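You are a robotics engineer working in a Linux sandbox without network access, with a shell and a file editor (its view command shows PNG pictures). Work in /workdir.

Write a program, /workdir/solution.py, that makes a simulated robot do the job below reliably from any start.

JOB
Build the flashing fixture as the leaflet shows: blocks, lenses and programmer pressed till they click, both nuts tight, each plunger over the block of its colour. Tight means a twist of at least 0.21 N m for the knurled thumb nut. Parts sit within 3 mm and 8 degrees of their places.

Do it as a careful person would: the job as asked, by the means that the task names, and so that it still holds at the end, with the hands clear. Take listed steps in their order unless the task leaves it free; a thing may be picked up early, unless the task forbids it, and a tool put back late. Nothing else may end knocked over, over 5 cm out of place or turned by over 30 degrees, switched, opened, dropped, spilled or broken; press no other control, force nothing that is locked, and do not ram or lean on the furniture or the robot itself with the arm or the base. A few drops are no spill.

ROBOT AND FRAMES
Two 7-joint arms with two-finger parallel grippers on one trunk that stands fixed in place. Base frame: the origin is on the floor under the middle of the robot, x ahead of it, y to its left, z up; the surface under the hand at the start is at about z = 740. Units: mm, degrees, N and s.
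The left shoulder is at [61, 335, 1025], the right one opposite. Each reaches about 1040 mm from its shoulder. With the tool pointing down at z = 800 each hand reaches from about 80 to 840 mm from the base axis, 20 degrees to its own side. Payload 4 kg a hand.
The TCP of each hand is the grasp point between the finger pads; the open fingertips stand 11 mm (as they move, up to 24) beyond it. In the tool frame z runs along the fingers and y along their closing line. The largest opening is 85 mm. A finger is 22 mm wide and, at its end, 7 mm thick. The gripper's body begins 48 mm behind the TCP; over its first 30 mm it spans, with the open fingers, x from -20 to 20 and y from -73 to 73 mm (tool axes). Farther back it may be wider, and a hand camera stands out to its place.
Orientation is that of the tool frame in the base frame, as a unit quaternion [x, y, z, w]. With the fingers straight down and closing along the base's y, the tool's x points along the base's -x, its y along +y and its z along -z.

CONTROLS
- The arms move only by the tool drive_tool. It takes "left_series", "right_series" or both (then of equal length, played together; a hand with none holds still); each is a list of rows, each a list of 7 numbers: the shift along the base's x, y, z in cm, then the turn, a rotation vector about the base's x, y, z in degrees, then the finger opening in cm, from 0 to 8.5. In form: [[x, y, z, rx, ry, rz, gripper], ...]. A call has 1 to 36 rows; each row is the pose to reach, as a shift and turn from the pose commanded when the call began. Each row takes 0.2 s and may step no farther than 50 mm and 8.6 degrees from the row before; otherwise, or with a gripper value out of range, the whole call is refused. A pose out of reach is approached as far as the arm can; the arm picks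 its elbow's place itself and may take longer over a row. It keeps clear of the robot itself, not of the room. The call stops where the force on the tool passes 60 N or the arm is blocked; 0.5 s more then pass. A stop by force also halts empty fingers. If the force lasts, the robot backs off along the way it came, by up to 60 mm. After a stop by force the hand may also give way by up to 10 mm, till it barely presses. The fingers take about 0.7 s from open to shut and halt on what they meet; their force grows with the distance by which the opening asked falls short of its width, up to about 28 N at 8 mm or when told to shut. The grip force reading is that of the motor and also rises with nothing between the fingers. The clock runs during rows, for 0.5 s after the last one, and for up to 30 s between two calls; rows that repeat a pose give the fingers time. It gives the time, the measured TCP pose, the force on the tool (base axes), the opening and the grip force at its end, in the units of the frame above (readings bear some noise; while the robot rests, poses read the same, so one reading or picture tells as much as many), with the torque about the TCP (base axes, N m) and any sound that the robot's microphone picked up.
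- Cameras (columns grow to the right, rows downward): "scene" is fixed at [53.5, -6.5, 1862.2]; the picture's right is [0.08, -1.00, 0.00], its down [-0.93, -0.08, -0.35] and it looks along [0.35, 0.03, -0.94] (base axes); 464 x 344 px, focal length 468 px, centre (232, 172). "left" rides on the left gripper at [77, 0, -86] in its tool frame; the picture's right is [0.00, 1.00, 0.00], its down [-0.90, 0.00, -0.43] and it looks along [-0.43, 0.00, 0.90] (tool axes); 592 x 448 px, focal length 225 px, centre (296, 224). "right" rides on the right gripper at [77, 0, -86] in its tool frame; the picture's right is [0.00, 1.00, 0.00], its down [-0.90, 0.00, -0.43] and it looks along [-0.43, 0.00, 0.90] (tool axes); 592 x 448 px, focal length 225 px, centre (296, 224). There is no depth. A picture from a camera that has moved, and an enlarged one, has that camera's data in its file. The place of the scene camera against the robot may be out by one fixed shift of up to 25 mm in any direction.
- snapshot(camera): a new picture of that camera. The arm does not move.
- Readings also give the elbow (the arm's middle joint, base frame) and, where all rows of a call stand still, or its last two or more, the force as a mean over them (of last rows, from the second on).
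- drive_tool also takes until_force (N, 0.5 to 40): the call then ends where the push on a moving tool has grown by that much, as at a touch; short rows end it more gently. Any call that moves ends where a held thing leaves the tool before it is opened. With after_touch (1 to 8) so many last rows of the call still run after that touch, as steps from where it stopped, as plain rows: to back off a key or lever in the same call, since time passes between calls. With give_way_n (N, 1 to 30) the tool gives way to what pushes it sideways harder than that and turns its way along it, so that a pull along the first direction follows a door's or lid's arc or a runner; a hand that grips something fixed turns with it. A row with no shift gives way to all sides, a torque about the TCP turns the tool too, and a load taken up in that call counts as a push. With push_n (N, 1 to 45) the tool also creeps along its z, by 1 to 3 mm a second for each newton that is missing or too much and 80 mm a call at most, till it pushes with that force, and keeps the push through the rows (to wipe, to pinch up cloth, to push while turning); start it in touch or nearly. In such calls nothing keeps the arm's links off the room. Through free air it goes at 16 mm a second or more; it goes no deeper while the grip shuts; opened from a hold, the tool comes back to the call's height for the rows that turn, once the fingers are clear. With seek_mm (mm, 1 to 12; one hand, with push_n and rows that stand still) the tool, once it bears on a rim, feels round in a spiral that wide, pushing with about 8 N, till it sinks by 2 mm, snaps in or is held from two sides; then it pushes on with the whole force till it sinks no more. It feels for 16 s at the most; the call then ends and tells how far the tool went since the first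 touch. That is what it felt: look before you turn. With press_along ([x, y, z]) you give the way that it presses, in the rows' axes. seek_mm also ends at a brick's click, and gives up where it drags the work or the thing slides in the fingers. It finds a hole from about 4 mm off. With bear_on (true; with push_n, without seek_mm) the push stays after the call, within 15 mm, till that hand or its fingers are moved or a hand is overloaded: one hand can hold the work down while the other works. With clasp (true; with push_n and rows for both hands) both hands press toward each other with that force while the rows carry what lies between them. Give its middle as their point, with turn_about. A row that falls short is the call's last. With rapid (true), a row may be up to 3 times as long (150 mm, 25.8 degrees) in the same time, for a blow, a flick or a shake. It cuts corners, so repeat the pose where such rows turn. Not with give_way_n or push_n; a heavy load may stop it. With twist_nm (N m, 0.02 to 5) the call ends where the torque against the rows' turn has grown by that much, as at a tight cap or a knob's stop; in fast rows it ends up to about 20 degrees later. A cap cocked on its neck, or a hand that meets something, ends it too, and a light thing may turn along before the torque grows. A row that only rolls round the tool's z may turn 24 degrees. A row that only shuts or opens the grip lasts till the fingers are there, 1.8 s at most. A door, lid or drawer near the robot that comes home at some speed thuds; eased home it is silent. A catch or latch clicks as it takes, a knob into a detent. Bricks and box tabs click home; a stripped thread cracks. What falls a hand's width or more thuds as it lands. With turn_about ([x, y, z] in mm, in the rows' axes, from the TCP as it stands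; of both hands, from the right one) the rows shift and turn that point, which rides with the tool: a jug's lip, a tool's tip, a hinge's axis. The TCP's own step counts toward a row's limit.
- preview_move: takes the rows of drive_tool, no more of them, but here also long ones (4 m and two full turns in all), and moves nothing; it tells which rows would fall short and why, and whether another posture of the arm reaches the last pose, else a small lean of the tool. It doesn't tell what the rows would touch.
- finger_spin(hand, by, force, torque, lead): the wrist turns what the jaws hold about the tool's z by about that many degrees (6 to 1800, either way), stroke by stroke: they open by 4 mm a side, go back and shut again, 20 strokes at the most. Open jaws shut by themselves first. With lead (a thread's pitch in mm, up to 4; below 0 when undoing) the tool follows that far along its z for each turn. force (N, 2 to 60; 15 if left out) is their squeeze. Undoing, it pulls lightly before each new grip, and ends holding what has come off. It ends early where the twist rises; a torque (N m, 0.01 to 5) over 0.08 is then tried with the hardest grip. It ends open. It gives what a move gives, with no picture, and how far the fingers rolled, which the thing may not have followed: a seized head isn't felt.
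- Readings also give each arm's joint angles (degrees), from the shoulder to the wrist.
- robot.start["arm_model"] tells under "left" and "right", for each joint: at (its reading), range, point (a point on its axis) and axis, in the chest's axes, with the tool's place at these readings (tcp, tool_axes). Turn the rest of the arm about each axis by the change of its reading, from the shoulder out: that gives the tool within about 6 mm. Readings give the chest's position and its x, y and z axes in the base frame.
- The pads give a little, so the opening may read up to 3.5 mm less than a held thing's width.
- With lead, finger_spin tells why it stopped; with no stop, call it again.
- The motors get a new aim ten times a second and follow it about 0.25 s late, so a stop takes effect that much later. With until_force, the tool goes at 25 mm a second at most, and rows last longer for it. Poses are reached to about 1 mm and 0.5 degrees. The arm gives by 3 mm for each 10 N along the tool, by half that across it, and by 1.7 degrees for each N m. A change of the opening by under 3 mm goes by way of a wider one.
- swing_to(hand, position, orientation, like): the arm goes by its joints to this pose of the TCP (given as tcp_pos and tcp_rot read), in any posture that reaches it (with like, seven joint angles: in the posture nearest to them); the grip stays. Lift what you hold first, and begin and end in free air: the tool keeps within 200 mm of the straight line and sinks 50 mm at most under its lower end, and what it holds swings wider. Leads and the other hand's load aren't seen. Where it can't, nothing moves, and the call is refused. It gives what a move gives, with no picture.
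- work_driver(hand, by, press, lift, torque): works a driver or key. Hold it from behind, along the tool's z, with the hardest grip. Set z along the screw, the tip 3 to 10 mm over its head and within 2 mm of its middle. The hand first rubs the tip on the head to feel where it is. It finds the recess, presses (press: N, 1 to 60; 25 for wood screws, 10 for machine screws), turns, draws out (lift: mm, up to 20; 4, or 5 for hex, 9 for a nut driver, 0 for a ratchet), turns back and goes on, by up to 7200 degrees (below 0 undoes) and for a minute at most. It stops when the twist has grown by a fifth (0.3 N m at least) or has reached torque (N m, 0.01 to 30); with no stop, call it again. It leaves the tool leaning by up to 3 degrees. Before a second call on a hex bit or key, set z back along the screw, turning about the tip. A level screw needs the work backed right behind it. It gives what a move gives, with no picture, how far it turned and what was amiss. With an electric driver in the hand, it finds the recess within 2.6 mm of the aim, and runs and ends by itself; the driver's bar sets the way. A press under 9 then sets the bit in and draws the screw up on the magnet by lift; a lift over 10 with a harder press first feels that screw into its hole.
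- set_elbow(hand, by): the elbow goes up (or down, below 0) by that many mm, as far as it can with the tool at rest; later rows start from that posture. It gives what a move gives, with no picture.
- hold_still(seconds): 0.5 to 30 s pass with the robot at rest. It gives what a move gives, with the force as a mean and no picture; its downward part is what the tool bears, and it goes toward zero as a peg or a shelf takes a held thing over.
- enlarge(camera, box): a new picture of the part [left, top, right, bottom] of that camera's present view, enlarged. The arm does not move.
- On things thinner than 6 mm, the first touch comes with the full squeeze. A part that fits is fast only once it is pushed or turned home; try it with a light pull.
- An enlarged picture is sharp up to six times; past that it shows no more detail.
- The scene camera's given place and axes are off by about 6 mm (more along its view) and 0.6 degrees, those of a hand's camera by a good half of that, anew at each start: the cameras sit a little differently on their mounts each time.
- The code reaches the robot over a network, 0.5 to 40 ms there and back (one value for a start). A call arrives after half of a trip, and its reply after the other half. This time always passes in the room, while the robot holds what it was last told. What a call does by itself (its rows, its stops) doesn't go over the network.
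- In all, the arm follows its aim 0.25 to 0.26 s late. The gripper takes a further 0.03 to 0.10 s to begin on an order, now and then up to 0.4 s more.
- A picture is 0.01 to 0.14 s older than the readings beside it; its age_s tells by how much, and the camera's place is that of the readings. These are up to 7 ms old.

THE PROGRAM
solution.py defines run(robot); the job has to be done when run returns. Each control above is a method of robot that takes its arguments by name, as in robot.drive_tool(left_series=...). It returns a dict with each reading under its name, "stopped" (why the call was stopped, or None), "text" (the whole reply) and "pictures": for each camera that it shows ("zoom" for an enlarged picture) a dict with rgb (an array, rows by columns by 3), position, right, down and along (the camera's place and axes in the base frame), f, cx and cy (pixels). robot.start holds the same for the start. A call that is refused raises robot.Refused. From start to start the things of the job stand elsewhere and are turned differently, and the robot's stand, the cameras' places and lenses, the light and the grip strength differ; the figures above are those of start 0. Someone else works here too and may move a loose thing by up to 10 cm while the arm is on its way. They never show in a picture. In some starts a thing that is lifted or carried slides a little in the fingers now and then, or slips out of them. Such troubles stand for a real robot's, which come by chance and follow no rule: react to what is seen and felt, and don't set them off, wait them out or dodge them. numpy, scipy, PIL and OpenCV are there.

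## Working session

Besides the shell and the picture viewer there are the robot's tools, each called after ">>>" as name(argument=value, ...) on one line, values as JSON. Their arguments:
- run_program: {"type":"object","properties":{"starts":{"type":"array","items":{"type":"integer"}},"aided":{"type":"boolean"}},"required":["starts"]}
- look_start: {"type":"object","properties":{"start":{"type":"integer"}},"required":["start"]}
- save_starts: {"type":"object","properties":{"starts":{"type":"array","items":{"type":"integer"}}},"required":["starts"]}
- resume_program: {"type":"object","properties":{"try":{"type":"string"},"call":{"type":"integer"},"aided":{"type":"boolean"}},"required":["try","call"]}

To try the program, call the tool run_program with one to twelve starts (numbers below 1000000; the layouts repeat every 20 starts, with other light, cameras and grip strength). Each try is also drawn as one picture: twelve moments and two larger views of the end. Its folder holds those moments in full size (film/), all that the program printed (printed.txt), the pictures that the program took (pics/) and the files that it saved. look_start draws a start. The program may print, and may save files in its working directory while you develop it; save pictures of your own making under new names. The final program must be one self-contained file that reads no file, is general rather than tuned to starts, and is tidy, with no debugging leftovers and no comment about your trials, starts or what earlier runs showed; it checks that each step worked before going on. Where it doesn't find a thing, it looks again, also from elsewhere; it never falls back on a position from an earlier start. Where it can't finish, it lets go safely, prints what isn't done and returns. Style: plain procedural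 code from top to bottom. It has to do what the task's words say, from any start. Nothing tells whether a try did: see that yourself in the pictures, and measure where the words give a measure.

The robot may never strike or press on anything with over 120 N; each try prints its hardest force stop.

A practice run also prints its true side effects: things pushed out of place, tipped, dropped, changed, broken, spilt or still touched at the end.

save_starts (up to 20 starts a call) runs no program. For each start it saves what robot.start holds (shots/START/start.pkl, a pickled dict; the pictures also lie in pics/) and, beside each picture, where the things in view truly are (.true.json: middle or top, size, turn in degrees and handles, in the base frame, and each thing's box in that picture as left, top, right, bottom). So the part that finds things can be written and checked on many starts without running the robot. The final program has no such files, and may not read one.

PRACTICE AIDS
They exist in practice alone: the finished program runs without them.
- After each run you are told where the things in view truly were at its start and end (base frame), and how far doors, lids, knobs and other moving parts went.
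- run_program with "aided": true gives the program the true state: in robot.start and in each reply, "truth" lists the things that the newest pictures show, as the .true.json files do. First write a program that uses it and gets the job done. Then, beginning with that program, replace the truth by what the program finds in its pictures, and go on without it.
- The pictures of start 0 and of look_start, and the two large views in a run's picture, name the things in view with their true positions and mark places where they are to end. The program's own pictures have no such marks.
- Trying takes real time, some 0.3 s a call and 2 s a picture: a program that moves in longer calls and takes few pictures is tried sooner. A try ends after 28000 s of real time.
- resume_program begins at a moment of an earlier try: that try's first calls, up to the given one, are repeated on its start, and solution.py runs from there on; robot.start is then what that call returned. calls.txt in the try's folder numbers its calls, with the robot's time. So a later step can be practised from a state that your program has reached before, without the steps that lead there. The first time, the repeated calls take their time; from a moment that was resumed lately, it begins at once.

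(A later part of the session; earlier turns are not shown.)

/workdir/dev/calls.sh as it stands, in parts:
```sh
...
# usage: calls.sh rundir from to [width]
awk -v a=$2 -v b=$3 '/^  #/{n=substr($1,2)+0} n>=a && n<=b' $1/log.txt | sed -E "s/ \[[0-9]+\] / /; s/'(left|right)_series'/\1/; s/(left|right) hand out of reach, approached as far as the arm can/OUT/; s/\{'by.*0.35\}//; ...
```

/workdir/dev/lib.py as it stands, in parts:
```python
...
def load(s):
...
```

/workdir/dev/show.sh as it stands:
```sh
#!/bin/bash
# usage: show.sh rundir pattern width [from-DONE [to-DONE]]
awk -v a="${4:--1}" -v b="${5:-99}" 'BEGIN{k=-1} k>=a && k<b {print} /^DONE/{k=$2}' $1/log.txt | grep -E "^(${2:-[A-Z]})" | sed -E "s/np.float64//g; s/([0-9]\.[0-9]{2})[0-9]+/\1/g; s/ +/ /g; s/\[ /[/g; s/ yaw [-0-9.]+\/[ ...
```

>>> run_program(starts=[121,102,125,106,108,129,111,112,113,114,115,116], aided=true)

```text
start 121: the simulator could not run this start; take another

start 102: the program ran to its end; ended at 1388 s after 709 calls; force stops 0; side effects: none; picture: runs/019_start102/film.png
truly, at the start (base frame, mm): blue fixture base middle [440.0, -20.0, 798.0], turned -90.0 degrees; brown nest plate middle [409.0, 362.0, 760.0], turned -8.0 degrees; silver bridge bar middle [400.0, 292.0, 761.0], turned -8.0 degrees; short brass bush middle [321.0, 61.0, 748.0], turned 133.0 degrees; long black sleeve middle [551.0, -33.0, 760.0], turned 83.0 degrees; long black sleeve middle [567.0, 148.0, 760.0], turned 80.0 degrees; white nest ring middle [592.0, -287.0, 748.0], turned 139.0 degrees; red plunger middle [295.0, -51.0, 748.0], turned -151.0 degrees; white nest ring middle [470.0, -331.0, 752.0], turned 117.0 degrees; yellow plunger middle [228.0, -216.0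, 748.0], turned -159.0 degrees; white nest ring middle [323.0, -226.0, 752.0], turned 76.0 degrees; blue plunger middle [584.0, -213.0, 748.0], turned -9.0 degrees; knurled thumb nut middle [298.0, -522.0, 747.0], turned 24.0 degrees; knurled thumb nut middle [616.0, -398.0, 747.0], turned -121.0 degrees; red probe block middle [298.0, -290.0, 756.0], turned -17.0 degrees; yellow probe block middle [498.0, -473.0, 752.0], turned 176.0 degrees
truly, at the end (base frame, mm): blue fixture base middle [440.0, -20.0, 798.0], turned -90.0 degrees; brown nest plate middle [440.0, -19.0, 784.0], turned -90.0 degrees; silver bridge bar middle [439.0, -20.0, 833.0], turned -90.0 degrees; short brass bush middle [440.0, 95.0, 772.0], turned 149.0 degrees; long black sleeve middle [440.0, 94.0, 808.0], turned 86.0 degrees; short brass bush middle [440.0, -135.0, 772.0], turned 0.0 degrees; long black sleeve middle [439.0, -135.0, 808.0], turned 54.0 degrees; white nest ring middle [440.0, -81.0, 789.0], turned -158.0 degrees; red plunger middle [439.0, 42.0, 826.0], turned 117.0 degrees; white nest ring middle [441.0, -19.0, 789.0], turned 148.0 degrees; yellow plunger middle [439.0, -19.0, 826.0], turned -54.0 degrees; white nest ring middle [441.0, 42.0, 789.0], turned 110.0 degrees; blue plunger middle [439.0, -82.0, 826.0], turned -133.0 degrees; knurled thumb nut middle [440.0, -135.0, 845.0], turned 58.0 degrees; knurled thumb nut middle [440.0, 95.0, 845.0], turned -101.0 degrees; red probe block middle [440.0, 42.0, 777.0], turned 0.0 degrees
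The fixture is built.

start 125: the simulator could not run this start; take another

start 106: the program ran to its end; ended at 1344 s after 712 calls; force stops 0; side effects: none; picture: runs/019_start106/film.png
truly, at the start (base frame, mm): blue fixture base middle [540.0, 180.0, 798.0], turned -90.0 degrees; brown nest plate middle [504.0, 544.0, 760.0], turned -2.0 degrees; silver bridge bar middle [502.0, 474.0, 761.0], turned -2.0 degrees; short brass bush middle [372.0, 424.0, 752.0], turned 45.0 degrees; long black sleeve middle [392.0, 260.0, 760.0], turned -55.0 degrees; short brass bush middle [668.0, 319.0, 748.0], turned -49.0 degrees; long black sleeve middle [697.0, 396.0, 760.0], turned 1.0 degrees; white nest ring middle [675.0, 46.0, 748.0], turned 171.0 degrees; red plunger middle [480.0, -4.0, 756.0], turned 50.0 degrees; white nest ring middle [532.0, -95.0, 752.0], turned 61.0 degrees; yellow plunger middle [418.0, -196.0, 752.0], turned 116.0 degrees; white nest ring middle [465.0, -256.0, 750.0], turned -105.0 degrees; blue plunger middle [557.0, -292.0, 748.0], turned 98.0 degrees; knurled thumb nut middle [723.0, -264.0, 747.0], turned 164.0 degrees; knurled thumb nut middle [776.0, -136.0, 747.0], turned -23.0 degrees; red probe block middle [426.0, 84.0, 752.0], turned 6.0 degrees
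truly, at the end (base frame, mm): blue fixture base middle [539.0, 180.0, 798.0], turned -90.0 degrees; brown nest plate middle [540.0, 180.0, 784.0], turned -90.0 degrees; silver bridge bar middle [540.0, 180.0, 833.0], turned -90.0 degrees; short brass bush middle [540.0, 65.0, 772.0], turned 16.0 degrees; long black sleeve middle [539.0, 295.0, 808.0], turned -36.0 degrees; short brass bush middle [539.0, 296.0, 772.0], turned -56.0 degrees; long black sleeve middle [539.0, 65.0, 808.0], turned -30.0 degrees; white nest ring middle [540.0, 179.0, 789.0], turned 142.0 degrees; red plunger middle [540.0, 243.0, 826.0], turned 91.0 degrees; white nest ring middle [539.0, 242.0, 789.0], turned 67.0 degrees; yellow plunger middle [539.0, 180.0, 826.0], turned 126.0 degrees; white nest ring middle [540.0, 118.0, 789.0], turned -151.0 degrees; blue plunger middle [540.0, 118.0, 826.0], turned 134.0 degrees; knurled thumb nut middle [539.0, 295.0, 845.0], turned -147.0 degrees; knurled thumb nut middle [540.0, 65.0, 845.0], turned -37.0 degrees; red probe block middle [539.0, 242.0, 777.0], turned -90.0 degrees
The fixture is built.

start 108: the program ran to its end; ended at 1362 s after 664 calls; force stops 0; side effects: none; picture: runs/019_start108/film.png
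truly, at the start (base frame, mm): blue fixture base middle [490.0, 130.0, 798.0], turned -90.0 degrees; brown nest plate middle [457.0, 477.0, 760.0], turned 0.0 degrees; silver bridge bar middle [457.0, 407.0, 761.0], turned 0.0 degrees; short brass bush middle [343.0, 173.0, 748.0], turned 24.0 degrees; long black sleeve middle [606.0, 140.0, 760.0], turned 133.0 degrees; short brass bush middle [271.0, 414.0, 748.0], turned -95.0 degrees; long black sleeve middle [624.0, 355.0, 760.0], turned 104.0 degrees; white nest ring middle [289.0, 60.0, 748.0], turned 164.0 degrees; red plunger middle [471.0, -246.0, 752.0], turned -1.0 degrees; white nest ring middle [495.0, -354.0, 748.0], turned 149.0 degrees; yellow plunger middle [267.0, -192.0, 749.0], turned 39.0 degrees; white nest ring middle [383.0, 53.0, 748.0], turned -11.0 degrees; blue plunger middle [440.0, -68.0, 752.0], turned 90.0 degrees; knurled thumb nut middle [411.0, -227.0, 751.0], turned 82.0 degrees; knurled thumb nut middle [646.0, -219.0, 747.0], turned 77.0 degrees; red probe block middle [382.0, -154.0, 756.0], turned 21.0 degrees
truly, at the end (base frame, mm): blue fixture base middle [489.0, 130.0, 798.0], turned -90.0 degrees; brown nest plate middle [490.0, 130.0, 784.0], turned -90.0 degrees; silver bridge bar middle [490.0, 130.0, 833.0], turned -90.0 degrees; short brass bush middle [489.0, 245.0, 772.0], turned 48.0 degrees; long black sleeve middle [489.0, 15.0, 808.0], turned 119.0 degrees; short brass bush middle [489.0, 15.0, 772.0], turned -134.0 degrees; long black sleeve middle [489.0, 245.0, 808.0], turned 87.0 degrees; white nest ring middle [490.0, 68.0, 789.0], turned 153.0 degrees; red plunger middle [490.0, 192.0, 826.0], turned 150.0 degrees; white nest ring middle [490.0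, 130.0, 789.0], turned -155.0 degrees; yellow plunger middle [490.0, 130.0, 826.0], turned 98.0 degrees; white nest ring middle [491.0, 192.0, 789.0], turned -7.0 degrees; blue plunger middle [490.0, 68.0, 826.0], turned 106.0 degrees; knurled thumb nut middle [490.0, 245.0, 845.0], turned 112.0 degrees; knurled thumb nut middle [489.0, 15.0, 845.0], turned 79.0 degrees; red probe block middle [489.0, 192.0, 777.0], turned 0.0 degrees
The fixture is built.

start 129: the simulator could not run this start; take another

start 111: the program ran to its end; ended at 1401 s after 698 calls; force stops 0; side effects: none; picture: runs/019_start111/film.png
truly, at the start (base frame, mm): blue fixture base middle [488.0, 159.0, 798.0], turned 176.0 degrees; brown nest plate middle [505.0, 487.0, 760.0], turned 0.0 degrees; silver bridge bar middle [505.0, 417.0, 761.0], turned 0.0 degrees; short brass bush middle [602.0, 258.0, 748.0], turned 105.0 degrees; long black sleeve middle [701.0, 354.0, 760.0], turned 131.0 degrees; short brass bush middle [327.0, 268.0, 748.0], turned -142.0 degrees; long black sleeve middle [519.0, 366.0, 764.0], turned -57.0 degrees; white nest ring middle [351.0, 35.0, 748.0], turned 176.0 degrees; red plunger middle [528.0, 13.0, 748.0], turned 106.0 degrees; white nest ring middle [466.0, -68.0, 752.0], turned 137.0 degrees; yellow plunger middle [457.0, 16.0, 748.0], turned 151.0 degrees; white nest ring middle [531.0, -387.0, 748.0], turned -109.0 degrees; blue plunger middle [471.0, -275.0, 756.0], turned -171.0 degrees; knurled thumb nut middle [637.0, 23.0, 747.0], turned 68.0 degrees; knurled thumb nut middle [572.0, -84.0, 751.0], turned 64.0 degrees; red probe block middle [570.0, -251.0, 756.0], turned -47.0 degrees
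truly, at the end (base frame, mm): blue fixture base middle [488.0, 160.0, 798.0], turned 176.0 degrees; brown nest plate middle [489.0, 160.0, 784.0], turned -4.0 degrees; silver bridge bar middle [488.0, 159.0, 833.0], turned -4.0 degrees; short brass bush middle [603.0, 152.0, 772.0], turned 87.0 degrees; short brass bush middle [373.0, 167.0, 772.0], turned -152.0 degrees; long black sleeve middle [602.0, 153.0, 808.0], turned -77.0 degrees; white nest ring middle [551.0, 157.0, 789.0], turned -154.0 degrees; red plunger middle [550.0, 156.0, 826.0], turned 82.0 degrees; white nest ring middle [489.0, 160.0, 789.0], turned 173.0 degrees; yellow plunger middle [487.0, 159.0, 826.0], turned -18.0 degrees; white nest ring middle [428.0, 164.0, 789.0], turned -59.0 degrees; blue plunger middle [426.0, 163.0, 826.0], turned 143.0 degrees; knurled thumb nut middle [603.0, 152.0, 845.0], turned 49.0 degrees; knurled thumb nut middle [373.0, 167.0, 845.0], turned 106.0 degrees; red probe block middle [550.0, 156.0, 777.0], turned -94.0 degrees; yellow probe block middle [488.0, 160.0, 777.0], turned 86.0 degrees
The fixture is built.

start 112: the program did not end by itself; ended at 121 s after 68 calls; force stops 0; side effects: none; picture: runs/019_start112/film.png
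truly, at the start (base frame, mm): blue fixture base middle [436.0, 115.0, 798.0], turned 85.0 degrees; brown nest plate middle [406.0, 494.0, 760.0], turned 0.0 degrees; silver bridge bar middle [406.0, 424.0, 761.0], turned 0.0 degrees; short brass bush middle [569.0, 203.0, 748.0], turned -140.0 degrees; long black sleeve middle [314.0, 247.0, 760.0], turned -40.0 degrees; short brass bush middle [545.0, 266.0, 748.0], turned -41.0 degrees; long black sleeve middle [304.0, 378.0, 764.0], turned -145.0 degrees; white nest ring middle [627.0, -199.0, 748.0], turned 65.0 degrees; red plunger middle [537.0, -359.0, 748.0], turned -89.0 degrees; white nest ring middle [297.0, -151.0, 752.0], turned -112.0 degrees; yellow plunger middle [575.0, 0.0, 748.0], turned 93.0 degrees; white nest ring middle [375.0, -259.0, 752.0], turned 81.0 degrees; blue plunger middle [262.0, -307.0, 748.0], turned -154.0 degrees; knurled thumb nut middle [324.0, 61.0, 747.0], turned 160.0 degrees; knurled thumb nut middle [272.0, -6.0, 747.0], turned -70.0 degrees; red probe block middle [301.0, -66.0, 756.0], turned -169.0 degrees
truly, at the end (base frame, mm): blue fixture base middle [436.0, 115.0, 798.0], turned 85.0 degrees; brown nest plate middle [406.0, 494.0, 760.0], turned 0.0 degrees; silver bridge bar middle [406.0, 424.0, 761.0], turned 0.0 degrees; short brass bush middle [569.0, 203.0, 748.0], turned -140.0 degrees; long black sleeve middle [314.0, 247.0, 760.0], turned -40.0 degrees; short brass bush middle [545.0, 266.0, 748.0], turned -41.0 degrees; long black sleeve middle [304.0, 378.0, 764.0], turned -145.0 degrees; white nest ring middle [627.0, -199.0, 748.0], turned 65.0 degrees; red plunger middle [537.0, -359.0, 748.0], turned -89.0 degrees; white nest ring middle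 [297.0, -151.0, 752.0], turned -112.0 degrees; yellow plunger middle [575.0, 0.0, 748.0], turned 93.0 degrees; white nest ring middle [375.0, -259.0, 752.0], turned 81.0 degrees; blue plunger middle [262.0, -307.0, 748.0], turned -154.0 degrees; knurled thumb nut middle [324.0, 61.0, 747.0], turned 160.0 degrees; knurled thumb nut middle [272.0, -6.0, 747.0], turned -70.0 degrees; red probe block middle [301.0, -66.0, 756.0], turned -169.0 degrees

start 113: the program ran to its end; ended at 1477 s after 738 calls; force stops 0; side effects: none; picture: runs/019_start113/film.png
truly, at the start (base frame, mm): blue fixture base middle [440.0, 80.0, 798.0], turned -90.0 degrees; brown nest plate middle [424.0, 432.0, 760.0], turned -1.0 degrees; silver bridge bar middle [423.0, 362.0, 761.0], turned -1.0 degrees; short brass bush middle [329.0, 146.0, 748.0], turned 25.0 degrees; long black sleeve middle [274.0, 187.0, 760.0], turned 168.0 degrees; short brass bush middle [457.0, 299.0, 752.0], turned 27.0 degrees; long black sleeve middle [552.0, 284.0, 764.0], turned 20.0 degrees; white nest ring middle [441.0, -142.0, 752.0], turned -59.0 degrees; red plunger middle [703.0, -178.0, 748.0], turned 121.0 degrees; white nest ring middle [572.0, -10.0, 748.0], turned -47.0 degrees; yellow plunger middle [345.0, 50.0, 748.0], turned 171.0 degrees; white nest ring middle [362.0, -127.0, 752.0], turned -55.0 degrees; blue plunger middle [485.0, -328.0, 756.0], turned -155.0 degrees; knurled thumb nut middle [274.0, -255.0, 751.0], turned 127.0 degrees; knurled thumb nut middle [304.0, -45.0, 747.0], turned -151.0 degrees; red probe block middle [453.0, -248.0, 756.0], turned -147.0 degrees
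truly, at the end (base frame, mm): blue fixture base middle [440.0, 80.0, 798.0], turned -90.0 degrees; brown nest plate middle [440.0, 81.0, 784.0], turned -90.0 degrees; silver bridge bar middle [439.0, 80.0, 833.0], turned -90.0 degrees; short brass bush middle [440.0, -35.0, 772.0], turned 34.0 degrees; long black sleeve middle [440.0, -34.0, 808.0], turned 142.0 degrees; short brass bush middle [439.0, 195.0, 772.0], turned 33.0 degrees; long black sleeve middle [440.0, 196.0, 808.0], turned -6.0 degrees; white nest ring middle [440.0, 19.0, 789.0], turned -43.0 degrees; red plunger middle [439.0, 142.0, 826.0], turned -39.0 degrees; white nest ring middle [440.0, 143.0, 789.0], turned -31.0 degrees; yellow plunger middle [439.0, 80.0, 826.0], turned 131.0 degrees; white nest ring middle [440.0, 81.0, 789.0], turned -43.0 degrees; blue plunger middle [439.0, 18.0, 826.0], turned -33.0 degrees; knurled thumb nut middle [440.0, -35.0, 845.0], turned 70.0 degrees; knurled thumb nut middle [440.0, 195.0, 845.0], turned -144.0 degrees; red probe block middle [440.0, 142.0, 777.0], turned -90.0 degrees
The fixture is built.

start 114: the simulator could not run this start; take another

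start 115: the program did not end by itself; ended at 121 s after 68 calls; force stops 0; side effects: none; picture: runs/019_start115/film.png
truly, at the start (base frame, mm): blue fixture base middle [540.0, 180.0, 798.0], turned -90.0 degrees; brown nest plate middle [505.0, 524.0, 760.0], turned 0.0 degrees; silver bridge bar middle [506.0, 454.0, 761.0], turned 0.0 degrees; short brass bush middle [397.0, 284.0, 748.0], turned -179.0 degrees; long black sleeve middle [641.0, 281.0, 760.0], turned -94.0 degrees; short brass bush middle [658.0, 162.0, 748.0], turned -67.0 degrees; long black sleeve middle [469.0, 632.0, 760.0], turned -30.0 degrees; white nest ring middle [414.0, -21.0, 752.0], turned 82.0 degrees; red plunger middle [367.0, -165.0, 752.0], turned 161.0 degrees; white nest ring middle [658.0, 80.0, 748.0], turned -172.0 degrees; yellow plunger middle [398.0, 53.0, 748.0], turned 160.0 degrees; white nest ring middle [514.0, -75.0, 752.0], turned -56.0 degrees; blue plunger middle [701.0, -267.0, 748.0], turned -118.0 degrees; knurled thumb nut middle [416.0, 195.0, 747.0], turned 179.0 degrees; knurled thumb nut middle [427.0, -87.0, 751.0], turned -99.0 degrees; red probe block middle [468.0, -198.0, 756.0], turned -12.0 degrees
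truly, at the end (base frame, mm): blue fixture base middle [540.0, 180.0, 798.0], turned -90.0 degrees; brown nest plate middle [505.0, 524.0, 760.0], turned 0.0 degrees; silver bridge bar middle [506.0, 454.0, 761.0], turned 0.0 degrees; short brass bush middle [397.0, 284.0, 748.0], turned -179.0 degrees; long black sleeve middle [641.0, 281.0, 760.0], turned -94.0 degrees; short brass bush middle [658.0, 162.0, 748.0], turned -67.0 degrees; long black sleeve middle [469.0, 632.0, 760.0], turned -30.0 degrees; white nest ring middle [414.0, -21.0, 752.0], turned 82.0 degrees; red plunger middle [367.0, -165.0, 752.0], turned 161.0 degrees; white nest ring middle [658.0, 80.0, 748.0], turned -172.0 degrees; yellow plunger middle [398.0, 53.0, 748.0], turned 160.0 degrees; white nest ring middle [514.0, -75.0, 752.0], turned -56.0 degrees; blue plunger middle [701.0, -267.0, 748.0], turned -118.0 degrees; knurled thumb nut middle [416.0, 195.0, 747.0], turned 179.0 degrees; knurled thumb nut middle [427.0, -87.0, 751.0], turned -99.0 degrees; red probe block middle [468.0, -198.0, 756.0], turned -12.0 degrees

start 116: the simulator could not run this start; take another
```

```bash
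cd /workdir; free -m; cat /sys/fs/cgroup/memory.max /sys/fs/cgroup/memory.peak /sys/fs/cgroup/memory.events 2>/dev/null; for s in 112 115 121 125; do echo == $s; ls runs/019_start$s; tail -3 runs/019_start$s/printed.txt | cut -c1-300; tail -3 runs/019_start$s/log.txt | cut -c1-200; done; du -sh runs; df -h /workdir | tail -1
```

```text
               total        used        free      shared  buff/cache   available
Mem:            3984         278        3796          13          67        3706
Swap:              0           0           0
== 112
calls.txt
film
film.png
log.txt
pics
pics.pkl
printed.txt
solution.py
  pic 20 (call 68)
CAL [array([-4.09, -3.59,  5.92,  0.  , -0.35,  0.3 ]), array([ 2.75,  2.48, -3.4 , -0.33,  0.13,  0.44])] T[-0.   0.1  0.1] yaw 85.4/85.0 tilt 0.0/0
LARGE [np.float64(0.48), np.float64(0.83), np.float64(0.88), np.float64(0.44), np.float64(0.98), np.float64(0.83)]
== 115
calls.txt
film
film.png
log.txt
pics
pics.pkl
printed.txt
solution.py
  pic 20 (call 68)
CAL [array([ 2.24, -1.21,  0.13,  0.1 , -0.11, -0.15]), array([ 2.6 , -3.14, -6.5 ,  0.23,  0.14, -0.39])] T[0.2 0.2 0.1] yaw -90.0/-90.0 tilt 0.0/0
LARGE [np.float64(1.03), np.float64(0.76), np.float64(0.9), np.float64(0.57), np.float64(0.98), np.float64(0.99)]
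== 121
log.txt
pics
pics.pkl
printed.txt
solution.py
  pic 20 (call 68)
CAL [array([ 0.85,  0.96,  0.86, -0.08,  0.34, -0.23]), array([ 0.76,  1.09, -0.35,  0.27, -0.13, -0.04])] T[0.1 0.  0. ] yaw -90.0/-90.0 tilt 0.1/0
LARGE [np.float64(0.55), np.float64(0.71), np.float64(0.89), np.float64(0.52), np.float64(1.0), np.float64(0.98)]
== 125
log.txt
pics
pics.pkl
printed.txt
solution.py
  pic 20 (call 68)
CAL [array([ 3.36,  1.46, -5.34,  0.42,  0.04, -0.08]), array([ 1.47,  2.84,  0.82, -0.27, -0.09,  0.06])] T[-0.2  0.1 -0.2] yaw -90.0/-90.0 tilt 0.0/0
LARGE [np.float64(0.77), np.float64(0.72), np.float64(0.89), np.float64(0.66), np.float64(0.99), np.float64(0.95)]
2.2G	runs
/dev/vda        252G  3.6G   78G   5% /
```

```bash
cd /workdir; for s in 102 106 108 111 113; do echo == $s; dev/show.sh runs/019_start$s 'TIGHT|SLIP|PROBE|RAISED|SEEK|LOSE|TRAVEL|SHORT|BASE|SLID|NOPLAN|HOME False' 110; grep DONE runs/019_start$s/log.txt | awk '{printf "%s:%d ", $2, $6}'; echo; tail -1 runs/019_start$s/log.txt | cut -c1-40; done; head -5 runs/019_start102/log.txt | cut -c1-330
```

```text
== 102
LOSE yellow block [[497. -473. 753.]] T[49.5 34. 12.3]
LOSE red lens [[355. -423. 752.]] None
LOSE green lens [[224. -343. 748.]] None
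SHORT left [86.5 43.4 10.9 76.1 -12.2 49.2 -51.7] [148.1 -291.93 851.13]
SHORT left [86.5 43.4 10.9 76.1 -12.2 49.3 -51.7] [148.1 -291.93 851.13]
SHORT left [86.6 43. 11. 75.7 -12.1 50.1 -51.9] [148.1 -291.93 851.13]
SHORT left [86.6 43. 11. 75.7 -12.1 50.1 -51.9] [258.9 -231.2 820.6]
SHORT left [86.6 43. 11. 75.7 -12.1 50.1 -51.9] [258.9 -231.2 820.6]
SHORT left [86.6 43. 11. 75.7 -12.1 50.1 -51.9] [258.9 -231.2 820.6]
SEEK [0.72 0.4 -0.31 -0.08 0.01 0.14] [-0.5 -0.2 0. ] stopped in row 2 (right hand): it sank and bears again, 
TIGHT 13 0.32 38.8 26.40
TIGHT 13 0.32 38.9 12.03
PROBE True 15 None
SLID [-0.36 0.22 0.62 -0.01 0.2 0.01] 0.96 T[-0.4 -0.1 -0.2] tilt 0.4/1
0:119 1:178 2:255 3:288 4:322 5:411 6:489 7:523 8:558 9:597 10:629 11:668 12:703 13:756 14:789 15:821 16:987 17:1153 18:1254 19:1318 20:1380 
  #709 1388.4 [2782] drive {'right_serie
== 106
LOSE red lens [[328. 134. 748.]] None
SLID [0.09 0.01 1.18 -0. -0.09 -0. ] 0.95 T[-0.8 -0.3 -0.4]
TIGHT 13 0.32 34.6 5.70
TIGHT 13 0.32 34.5 17.24
PROBE True 0 None
SLID [-0.14 -0. -0.94 0. 0.31 0. ] 0.96 T[0.1 -0.1 0.4]
0:123 1:153 2:184 3:214 4:242 5:309 6:347 7:392 8:428 9:467 10:537 11:568 12:608 13:650 14:683 15:722 16:929 17:1140 18:1230 19:1283 20:1335 
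  #712 1344.2 [2715] drive {'right_serie
== 108
LOSE green lens [[276. 201. 748.]] None
LOSE bush [[343. 173. 748.]] T[0.4 0.3 8. ]
TIGHT 13 0.32 21.7 35.91
SLIP 13 0.32 22.0
TIGHT 13 0.24 21.6 1.14
PROBE True 4 None
0:154 1:215 2:258 3:294 4:335 5:375 6:455 7:506 8:542 9:580 10:613 11:652 12:682 13:726 14:759 15:801 16:958 17:1130 18:1226 19:1289 20:1353 
  #664 1362.4 [2558] drive {'right_serie
== 111
LOSE red block [[570. -251. 757.]] T[-0.1 0.4 13.2]
LOSE ring [[466. -68. 752.]] T[56.5 33.8 7.8]
TIGHT 13 0.32 37.6 -0.16
TIGHT 13 0.32 37.3 18.81
PROBE True 0 None
SHORT left [11.5 76.1 -100.3 106.4 -90.5 -117.3 175.5] [493.74 65.21 887.67]
SHORT left [11. 76. -100.7 106. -91. -117.1 175.2] [493.74 65.21 887.67]
SHORT left [10.7 74.8 -101.4 104.1 -93. -117.4 175.5] [493.74 65.21 887.67]
SHORT left [2.3 93.6 -126.4 94. -92.1 -117.3 175.6] [450.07 40.52 832.52]
SHORT left [2. 93.7 -126.5 94.4 -92.2 -117. 175.7] [450.07 40.52 832.52]
SHORT left [1.9 82.1 -127.3 87.4 -101.2 -117.2 175.4] [450.07 40.52 832.52]
SHORT left [1.6 80.7 -127.9 87. -102. -117. 175.3] [450.07 40.52 832.52]
SHORT left [1.7 81.4 -128.9 87.5 -101.6 -117.4 175.4] [450.07 40.52 832.52]
SHORT left [1.7 78.8 -129.6 85.9 -103.3 -117.6 175. ] [450.07 40.52 832.52]
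0:158 1:257 2:288 3:318 4:356 5:402 6:446 7:491 8:537 9:581 10:643 11:673 12:710 13:754 14:796 15:827 16:977 17:1140 18:1234 19:1330 20:1384 
  #698 1400.7 [2605] set_e {'by': 200} [
== 113
SLID [0.19 -0.02 1.67 -0.01 0.52 0.01] 0.85 T[0. 0.2 -0.3] tilt 0.7/1
LOSE bush [[329. 146. 748.]] T[32.7 83.4 8. ]
SLID [-0.27 -0.03 -1.61 -0.01 0. -0. ] 0.69 T[-0.1 0.1 -0.4]
LOSE nut [[304. -45. 812.]] T[0.6 -3.2 72.3]
TIGHT 13 0.32 24.8 13.80
TIGHT 13 0.32 24.7 15.35
PROBE True 12 None
SLID [0.08 -0.03 1.5 -0. 3.37 -0. ] 0.99 T[0.2 0.7 -0.7] tilt 3.0/3
0:122 1:198 2:244 3:278 4:308 5:337 6:376 7:464 8:499 9:537 10:579 11:611 12:642 13:684 14:734 15:793 16:980 17:1140 18:1286 19:1354 20:1470 
  #738 1477.5 [2875] drive {'right_serie
  #1 0.7 [1] drive {'left_series': 1} [540.6, 41.6, 1088.1] F[0.4, -0.1, -0.8] T-0.01 g85.2/0.0 j[24, 37, -17, 48, 10, 96, 143]
  #2 8.6 [8] swing {'position': [320.1, 720.1, 1074.8], 'like': [-56, 23, 0, 75, 0, 80, 0], 'orientation': [0.8816745987679437, 0.47185792553202455, -5.3986998763534457e-17, 2.88929649077552e-17]} [320.1, 720.1, 1075.2] F[-0.9, -0.3, 0.3] T0.03 g85.2/0.2 j[-54, 22, 3, 74, -1, 84, 1]
  #3 9.3 [9] drive {'right_series': 1} [481.9, -402.1, 1090.8] F[-0.6, -0.4, 0.5] T0.01 g85.4/0.1 j[28, 20, 55, 81, -17, 87, -153]
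  #4 17.8 [16] swing {'position': [320.1, -719.9, 1074.8], 'like': [-56, 23, 0, 75, 0, 80, 0], 'orientation': [0.8816745987679437, -0.4718579255320245, -5.398699876353446e-17, -2.88929649077552e-17]} [320.0, -719.4, 1074.9] F[-0.1, 0.2, 0.0] T-0.02 g85.4/0.1 j[-54, 22, 3, 74, -1, 84, 1]
  #5 20.5 [19] drive {'left_series': 11} [375.3, 483.4, 1098.8] F[-0.2, -0.8, -0.1] T0.0 g85.2/0.1 j[-35, 18, -14, 78, 4, 100, 18]
```

```bash
cd /workdir; python3 - <<'EOF'
import pickle
s=pickle.load(open('shots/2/start.pkl','rb'))
for h in ('left','right'): print(h,s['arm_model'][h]['range'])
EOF
f() { awk -v a=$2 -v b=$3 '/^  #/{n=substr($1,2)+0} n>=a && n<=b' $1/log.txt | sed -E "s/ \[[0-9]+\] / /; s/'(left|right)_series'/\1/; s/(left|right) hand out of reach, approached as far as the arm can/OUT/; s/ F\[[^]]*\] T[-0-9.]+//; s/, / /g; s/([0-9]\.[0-9]{2})[0-9]+/\1/g; s/ +/ /g; s/np.float64//g" | cut -c1-${4:-190}; }; n=$(grep -B1 -m1 SHORT runs/019_start102/log.txt | head -1 | awk '{print substr($1,2)}'); f runs/019_start102 $((n-8)) $((n+24)); echo;  n=$(grep -B1 -m1 SHORT runs/019_start111/log.txt | head -1 | awk '{print substr($1,2)}'); f runs/019_start111 $((n-16)) $((n+30)) 170; f runs/019_start111 692 700
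```

```text
left [[-175.0, 175.0], [-126.0, 126.0], [-175.0, 175.0], [2.0, 145.0], [-175.0, 175.0], [-117.0, 117.0], [-175.0, 175.0]]
right [[-175.0, 175.0], [-126.0, 126.0], [-175.0, 175.0], [2.0, 145.0], [-175.0, 175.0], [-117.0, 117.0], [-175.0, 175.0]]
 #217 433.6 drive {left: 10} [204.3 -271.1 863.4] g31.5/0.2 j[76 51 0 61 0 68 0]
 pic 59 (call 219)
 #220 438.7 drive {left: 14} [195.7 -297.7 874.4] g31.5/0.1 j[65 49 -1 70 -31 58 -43]
 pic 60 (call 222)
 #223 442.3 drive {left: 8} [153.4 -292.4 875.6] g31.5/0.0 j[86 43 11 76 -12 49 -52] OUT: row 5 (row 5: the arm would meet the other arm; short by 5.0 mm and 3.0 degrees)
SHORT left [ 86.5 43.4 10.9 76.1 -12.2 49.2 -51.7] [ 148.1 -291.93 851.13]
 #224 443.3 set_e {'by': 200} [153.2 -292.4 875.2] g31.5/0.0 j[86 43 11 76 -12 49 -52] OUT: row 1
 #225 444.3 drive {left: 4} [153.2 -292.4 875.3] g31.5/0.1 j[86 43 11 76 -12 49 -52] OUT: row 1 (row 1: the arm would meet the other arm; short by 5.0 mm and 3.0 degrees)
SHORT left [ 86.5 43.4 10.9 76.1 -12.2 49.3 -51.7] [ 148.1 -291.93 851.13]
 #226 445.2 drive {left: 6} [153.2 -292.3 881.4] g31.5/0.0 j[87 43 11 76 -12 50 -52] OUT: row 1 (row 1: the arm would meet the other arm; short by 28.0 mm and 0.0 degrees)
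 #227 446.1 drive {left: 4} [153.2 -292.2 881.2] g31.5/0.1 j[87 43 11 76 -12 50 -52] OUT: row 1 (row 1: the arm would meet the other arm; short by 6.0 mm and 3.0 degrees)
SHORT left [ 86.6 43. 11. 75.7 -12.1 50.1 -51.9] [ 148.1 -291.93 851.13]
 #228 447.1 drive {left: 6} [153.2 -292.2 881.3] g31.5/0.0 j[87 43 11 76 -12 50 -52] OUT: row 1 (row 1: the arm would meet the other arm; short by 36.0 mm and 0.0 degrees)
 #229 448.1 drive {left: 19} [153.2 -292.2 881.3] g31.5/0.0 j[87 43 11 76 -12 50 -52] OUT: row 1 (row 1: the arm would meet the other arm; short by 9.0 mm and 8.0 degrees)
SHORT left [ 86.6 43. 11. 75.7 -12.1 50.1 -51.9] [ 258.9 -231.2 820.6]
 #230 449.1 set_e {'by': 200} [153.2 -292.2 881.3] g31.5/0.1 j[87 43 11 76 -12 50 -52] OUT: row 1
 #231 450.1 drive {left: 19} [153.2 -292.2 881.3] g31.5/0.0 j[87 43 11 76 -12 50 -52] OUT: row 1 (row 1: the arm would meet the other arm; short by 8.0 mm and 8.0 degrees)
SHORT left [ 86.6 43. 11. 75.7 -12.1 50.1 -51.9] [ 258.9 -231.2 820.6]
 #232 451.1 drive {left: 6} [153.2 -292.2 881.3] g31.5/0.1 j[87 43 11 76 -12 50 -52] OUT: row 1 (row 1: the arm would meet the other arm; short by 35.0 mm and 0.0 degrees)
 #233 452.1 drive {left: 19} [153.2 -292.2 881.3] g31.5/0.0 j[87 43 11 76 -12 50 -52] OUT: row 1 (row 1: the arm would meet the other arm; short by 8.0 mm and 8.0 degrees)
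SHORT left [ 86.6 43. 11. 75.7 -12.1 50.1 -51.9] [ 258.9 -231.2 820.6]
 #234 453.0 drive {left: 6} [153.2 -292.2 881.3] g31.5/0.1 j[87 43 11 76 -12 50 -52] OUT: row 1 (row 1: the arm would meet the other arm; short by 32.0 mm and 0.0 degrees)
 #235 455.9 drive {left: 10} [236.0 -266.3 860.9] g31.5/0.1 j[58 57 -9 55 -17 75 4]
 pic 61 (call 237)
INSPECT green lens 3 ((0.87) (0.00) None)
SEARCH green lens True
JOB green lens click left 4.1 -1.5 [ 0. 0. 27.25 -0. -180. -0. ]
 #238 462.1 drive {left: 11} [224.0 -342.7 834.4] g31.5/0.0 j[79 65 12 35 -12 80 -61]
 pic 62 (call 240)
PICK green lens [-0.15 0.07 -0. 0. -0. 0. ] 0.95 None
 #241 467.4 drive {left: 14 'until_force': 6} [223.7 -342.7 767.6] g31.5/0.0 j[80 69 12 40 -12 72 -60]
 #242 468.9 drive {left: 2} [223.7 -342.5 767.3] g15.9/38.1 j[80 69 12 40 -12 72 -60]
 pic 63 (call 244)
GRIP green lens [ 0.15 -0.27 0. -0. 0. 0. ] 0.91
 #245 472.0 drive {left: 4} [222.6 -343.2 831.8] g15.9/38.5 j[79 66 12 35 -11 80 -61]
 #246 475.9 drive {left: 15} [394.8 68.5 818.6] g15.9/39.0 j[44 34 9 109 -8 39 -9]
 pic 64 (call 248)
HAND green lens [ 0. 0.11 -0.06] 0.89 None
 pic 65 (call 249)
HOST [-0.06 -0.1 0.05] (0.83 (0.39)) T[-0.1 0.3 -0. ] yaw -90.0/-90.0 tilt 0.1/0

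 #605 1222.1 drive {left: 1} [533.6 154.5 906.3] g21.6/38.0 j[56 31 21 136 -46 -36 4]
 #607 1224.5 drive {left: 2 'until_force': 6} [534.5 155.5 896.0] g21.6/37.9 j[55 33 20 136 -44 -38 2]
ENTER [ 0.3 0.96 -1.24 0.09 0.13 0.18]
 #608 1227.8 drive {left: 13 'until_force': 7} [533.3 155.3 883.7] g21.6/37.6 j[54 35 19 136 -42 -40 -1]
 #609 1230.3 drive {left: 9 'until_force': 8} [534.7 154.6 862.0] g21.6/37.6 j[53 39 17 136 -40 -43 -5]
FEED 7.76 [-0.4 0.1 0.3]
HOME True [ 0.5 0.06 7.76 -0.02 0.18 0.13] [-0.4 0.1 0.3]
 #610 1231.6 drive {left: 3} [533.9 155.1 861.2] g29.3/0.0 j[52 39 16 137 -39 -44 -6]
 #611 1233.2 drive {left: 4} [535.1 156.5 927.0] g29.3/0.0 j[58 27 24 135 -48 -33 9]
 pic 125 (call 613)
END red plunger [ 0.63 0.23 -0.27] [0.97 0.97 0.97 0.56 0.64 0.64 0.4 0.39 0.4 0.18 0.23 0.22 0.19 0.22] T[ 0.5 -0.5 -0.4] yaw 176.2/82.0 tilt 0.2/0
DONE 18 call 613 clock 1234.4
 #614 1239.3 drive {left: 12} [383.8 -3.4 880.2] g29.3/0.1 j[28 34 -28 96 -161 -54 103]
 pic 126 (call 616)
 #617 1246.4 drive {left: 21} [425.2 52.5 891.7] g29.3/0.1 j[12 76 -100 107 -90 -117 175] OUT: row 20 (row 20: joint 6 7 at its end (1 is at the shoulder); short by 1.0 m
 #618 1247.4 set_e {'by': 200} [425.1 52.5 891.7] g29.3/0.1 j[12 76 -100 107 -90 -117 175] OUT: row 1
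 pic 127 (call 620)
 #621 1250.8 drive {left: 9} [426.3 54.0 892.0] g29.3/0.0 j[12 76 -100 106 -90 -117 176] OUT: row 1 (row 1: joint 6 7 at its end (1 is at the shoulder); short by 10.0 mm 
SHORT left [ 11.5 76.1 -100.3 106.4 -90.5 -117.3 175.5] [493.74 65.21 887.67]
 #622 1251.8 set_e {'by': 200} [426.3 54.0 892.0] g29.3/0.0 j[12 76 -100 106 -91 -117 176] OUT: row 1
 #623 1252.9 drive {left: 9} [426.8 55.5 892.7] g29.3/0.0 j[11 76 -101 106 -91 -117 175] OUT: row 1 (row 1: joint 6 7 at its end (1 is at the shoulder); short by 11.0 mm 
SHORT left [ 11. 76. -100.7 106. -91. -117.1 175.2] [493.74 65.21 887.67]
 #624 1253.8 drive {left: 5} [426.3 56.1 903.2] g29.3/0.1 j[11 75 -101 105 -92 -117 175] OUT: row 1 (row 1: joint 6 7 at its end (1 is at the shoulder); short by 29.0 mm 
 #625 1254.8 drive {left: 9} [427.3 57.1 903.8] g29.3/0.1 j[11 75 -101 104 -93 -117 176] OUT: row 1 (row 1: joint 6 7 at its end (1 is at the shoulder); short by 10.0 mm 
SHORT left [ 10.7 74.8 -101.4 104.1 -93. -117.4 175.5] [493.74 65.21 887.67]
 #626 1255.7 drive {left: 5} [425.7 57.2 916.2] g29.3/0.0 j[10 73 -102 104 -94 -118 175] OUT: row 1 (row 1: joint 6 7 at its end (1 is at the shoulder); short by 26.0 mm 
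 #627 1258.7 drive {left: 11} [408.3 4.1 891.0] g29.3/0.0 j[31 62 -59 68 -125 -106 150]
 #628 1261.0 set_e {'by': 200} [408.6 3.6 891.0] g29.3/0.0 j[46 50 -18 69 -151 -92 167] OUT: row 1
 pic 128 (call 630)
INSPECT yellow plunger 3 ((0.81) (78.87) 'T[-0.9 0.1 -0.6] yaw 76.0/107.0 tilt 78.9/79')
SEARCH yellow plunger True
JOB yellow plunger slide left 3.8 12.0 [ 1.64 0. 19.12 -0. -125. -0. ]
 #631 1268.8 drive {left: 15} [440.1 32.5 891.2] g38.3/0.0 j[2 94 -126 94 -92 -117 176] OUT: row 9 (row 9: joint 6 7 at its end (1 is at the shoulder); short by 4.0 mm an
SHORT left [ 2.3 93.6 -126.4 94. -92.1 -117.3 175.6] [450.07 40.52 832.52]
 #632 1269.8 set_e {'by': 200} [439.6 32.1 891.1] g38.3/0.0 j[2 94 -126 94 -92 -117 176] OUT: row 1
 #633 1270.8 drive {left: 7} [439.4 33.6 890.9] g38.3/0.1 j[2 94 -126 94 -92 -117 176] OUT: row 1 (row 1: joint 6 7 at its end (1 is at the shoulder); short by 4.0 mm and
SHORT left [ 2. 93.7 -126.5 94.4 -92.2 -117. 175.7] [450.07 40.52 832.52]
 #634 1272.1 drive {left: 5} [436.6 32.5 979.4] g38.3/0.0 j[2 82 -127 87 -101 -118 176] OUT: row 3 (row 3: joint 6 7 at its end (1 is at the shoulder); short by 31.0 mm a
 #635 1273.1 drive {left: 9} [436.0 33.5 978.8] g38.3/0.1 j[2 82 -127 87 -101 -117 175] OUT: row 1 (row 1: joint 6 7 at its end (1 is at the shoulder); short by 6.0 mm an
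SHORT left [ 1.9 82.1 -127.3 87.4 -101.2 -117.2 175.4] [450.07 40.52 832.52]
 #636 1274.0 drive {left: 3} [435.4 33.6 991.5] g38.3/0.0 j[2 80 -128 86 -102 -118 175] OUT: row 1 (row 1: joint 6 7 at its end (1 is at the shoulder); short by 23.0 mm a
JOB yellow plunger slide left 5.3 12.0 [ 1.64 0. 19.12 -0. -125. -0. ]
 #637 1276.3 drive {left: 9} [435.4 33.7 991.6] g38.3/0.1 j[2 81 -128 87 -102 -117 175] OUT: row 1 (row 1: joint 6 7 at its end (1 is at the shoulder); short by 5.0 mm an
SHORT left [ 1.6 80.7 -127.9 87. -102. -117. 175.3] [450.07 40.52 832.52]
 #638 1277.3 set_e {'by': 200} [435.2 33.5 991.5] g38.3/0.0 j[2 81 -128 87 -102 -117 175] OUT: row 1
 #639 1278.3 drive {left: 9} [433.9 33.8 991.4] g38.3/0.0 j[2 81 -129 88 -102 -117 175] OUT: row 1 (row 1: joint 6 7 at its end (1 is at the shoulder); short by 6.0 mm an
SHORT left [ 1.7 81.4 -128.9 87.5 -101.6 -117.4 175.4] [450.07 40.52 832.52]
 #640 1279.2 drive {left: 3} [432.3 33.8 1014.4] g38.3/0.0 j[2 79 -129 85 -103 -118 175] OUT: row 1 (row 1: joint 6 7 at its end (1 is at the shoulder); short by 12.0 mm 
 #641 1280.2 drive {left: 10} [431.4 34.0 1014.0] g38.3/0.0 j[2 79 -130 86 -103 -118 175] OUT: row 1 (row 1: joint 6 7 at its end (1 is at the shoulder); short by 7.0 mm 
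SHORT left [ 1.7 78.8 -129.6 85.9 -103.3 -117.6 175. ] [450.07 40.52 832.52]
 #642 1281.2 drive {left: 2} [429.6 32.9 1031.9] g38.3/0.0 j[2 77 -130 84 -104 -118 175] OUT: row 1 (row 1: joint 6 7 at its end (1 is at the shoulder); short by 20.0 mm 
JOB yellow plunger slide right 5.7 12.0 [ 1.64 0. 19.12 -0. -125. -0. ]
 #643 1289.6 drive {left: 32} [314.0 725.4 1073.1] g38.3/0.2 j[-95 50 -94 73 -128 -104 139]
 #644 1296.5 drive {right: 30} [447.1 44.0 836.7] g37.1/0.0 j[53 58 7 55 6 88 -153]
 pic 129 (call 646)
PICK yellow plunger [ 0.44 0.3 -0.01 0. -0. 0.43] 0.92 T[-0.3 0.4 -0.6] yaw 76.5/107.0 tilt 78.9/79
 #647 1302.4 drive {right: 14 'until_force': 6} [449.5 40.1 768.8] g37.1/0.2 j[52 63 7 58 5 80 -153]
 #648 1303.9 drive {right: 2} [449.5 40.1 768.8] g21.5/37.6 j[52 63 7 58 5 80 -153]
 pic 130 (call 650)
GRIP yellow plunger [ 0.06 -0.13 0.03 -0. -0.01 0. ] 0.95
 #651 1307.1 drive {right: 4} [451.0 38.4 832.2] g21.5/37.9 j[52 58 8 56 5 87 -152]
 #694 1392.7 drive {right: 30} [322.1 -721.2 1072.4] g29.5/0.1 j[-15 38 80 75 143 -96 -148]
 #695 1394.0 drive {left: 1} [314.7 725.6 1072.9] g38.3/0.0 j[-95 50 -94 72 -128 -104 139]
 #696 1397.0 set_e {'by': 200} [314.7 725.6 1072.8] g38.3/0.1 j[-78 25 -33 73 -166 -85 169] OUT: row 1
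 #697 1397.9 drive {right: 1} [322.3 -720.9 1072.5] g29.5/0.0 j[-15 38 80 75 143 -96 -148]
 #698 1400.7 set_e {'by': 200} [322.2 -721.0 1072.7] g29.5/0.2 j[-38 23 28 75 169 -85 -171] OUT: row 1
```

```bash
cd /workdir; export OMP_NUM_THREADS=1 OPENBLAS_NUM_THREADS=1; cat dev/p2.py; (time python3 dev/p2.py 0 1 2 3 4 5 6 7 8 9 > /tmp/p2a.txt) 2>&1 | grep real & python3 dev/p2.py 10 11 12 13 14 15 16 17 18 19 > /tmp/p2b.txt; wait; cat /tmp/p2a.txt /tmp/p2b.txt | cut -c1-250
```

```text
# offline: plan + route through a whole build
exec(open('/workdir/dev/lib.py').read())
from multiprocessing import Pool
cv2.setNumThreads(1)
A=pickle.load(open('dev/all.pkl','rb'))
class R: pass
def log(*a): pass
def go(hand,goal,tag,msgs):
    other=HANDS[hand=='left']
    if apart(aim(other),park_pose(other))>30:
        if route(other,park_pose(other)) is None: msgs.append(f'PARK-{other}')
        robot_state[other]['aim']=park_pose(other)
    r=route(hand,goal)
    if r is None: msgs.append(f"ROUTE-{tag}-{hand} {aim(hand)[:3,3].round()} r{roll_of(hand,aim(hand)):.0f} s{strain(hand,aim(hand)):.2f} > {goal[:3,3].round()} r{roll_of(hand,goal):.0f} s{strain(hand,goal):.2f}")
    robot_state[hand]['aim']=goal
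    return len(r or [])
def one(s):
    d=(glob.glob(f'/workdir/runs/01[01]_start{s}'))[0]
    r=R(); r.start=pickle.load(open(d+'/start.pkl','rb')); connect(r)
    for t,p in zip(things,A[s]): t['pose']=p
    for h in HANDS: robot_state[h]['aim']=park_pose(h)
    msgs=[]; t0=time.time(); n=0; relays=0
    for seat in seats():
        seat['pose']=seat['host']['pose']@seat['place']
        t=[t for t in things if (t['kind'],t['paint'])==(seat['kind'],seat['paint']) and not t['fitted']][0]
        for _ in range(3):
            if t['pose'] is None: break
            p=plan_move(t,t['pose'],seat) or plan_relay(t,t['pose'],seat)
            if p is None: msgs.append(f"NONE-{name_of(t)}{t['pose'][:2,3].round()}"); break
            h=p['hand']; arm=robot_state[h]; r.start[h+'_finger_gap']=p['gap']
            n+=go(h,shift(z=HOVER)@p['start']@inverse(p['grip']),'to '+name_of(t),msgs)
            arm.update(held=t,grip=p['grip']); t['pose']=None; r.start[h+'_finger_gap']=p['width']
            n+=go(h,shift(z=p['seat']['depth']+12)@p['end']@inverse(p['grip']),'with '+name_of(t),msgs)
            arm.update(held=None,aim=shift(z=HOVER+p['release'])@p['end']@inverse(p['grip'])); t['pose']=p['end']
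            if p['seat'] is seat: break
            relays+=1
        t['pose']=seat['pose']; t['fitted']=True
    print(f'{s}: {n} rows {relays} relays {time.time()-t0:.0f}s',*msgs,sep=' | ',flush=True)
with Pool(2) as p: p.map(one,[int(a) for a in sys.argv[1:]] or range(20),1)
real	5m29.134s
0: 892 rows 2 relays 51s
1: 777 rows 1 relays 80s
2: 796 rows 0 relays 46s
3: 754 rows 1 relays 73s
4: 751 rows 2 relays 93s
5: 701 rows 1 relays 60s
6: 685 rows 1 relays 38s
8: 768 rows 1 relays 39s
9: 642 rows 0 relays 35s
7: 801 rows 3 relays 115s
11: 709 rows 0 relays 41s
10: 721 rows 2 relays 75s
12: 750 rows 1 relays 72s
13: 749 rows 2 relays 96s
15: 650 rows 0 relays 37s
14: 784 rows 3 relays 129s
16: 727 rows 3 relays 89s
17: 764 rows 1 relays 88s
19: 670 rows 0 relays 18s
18: 773 rows 2 relays 62s
```

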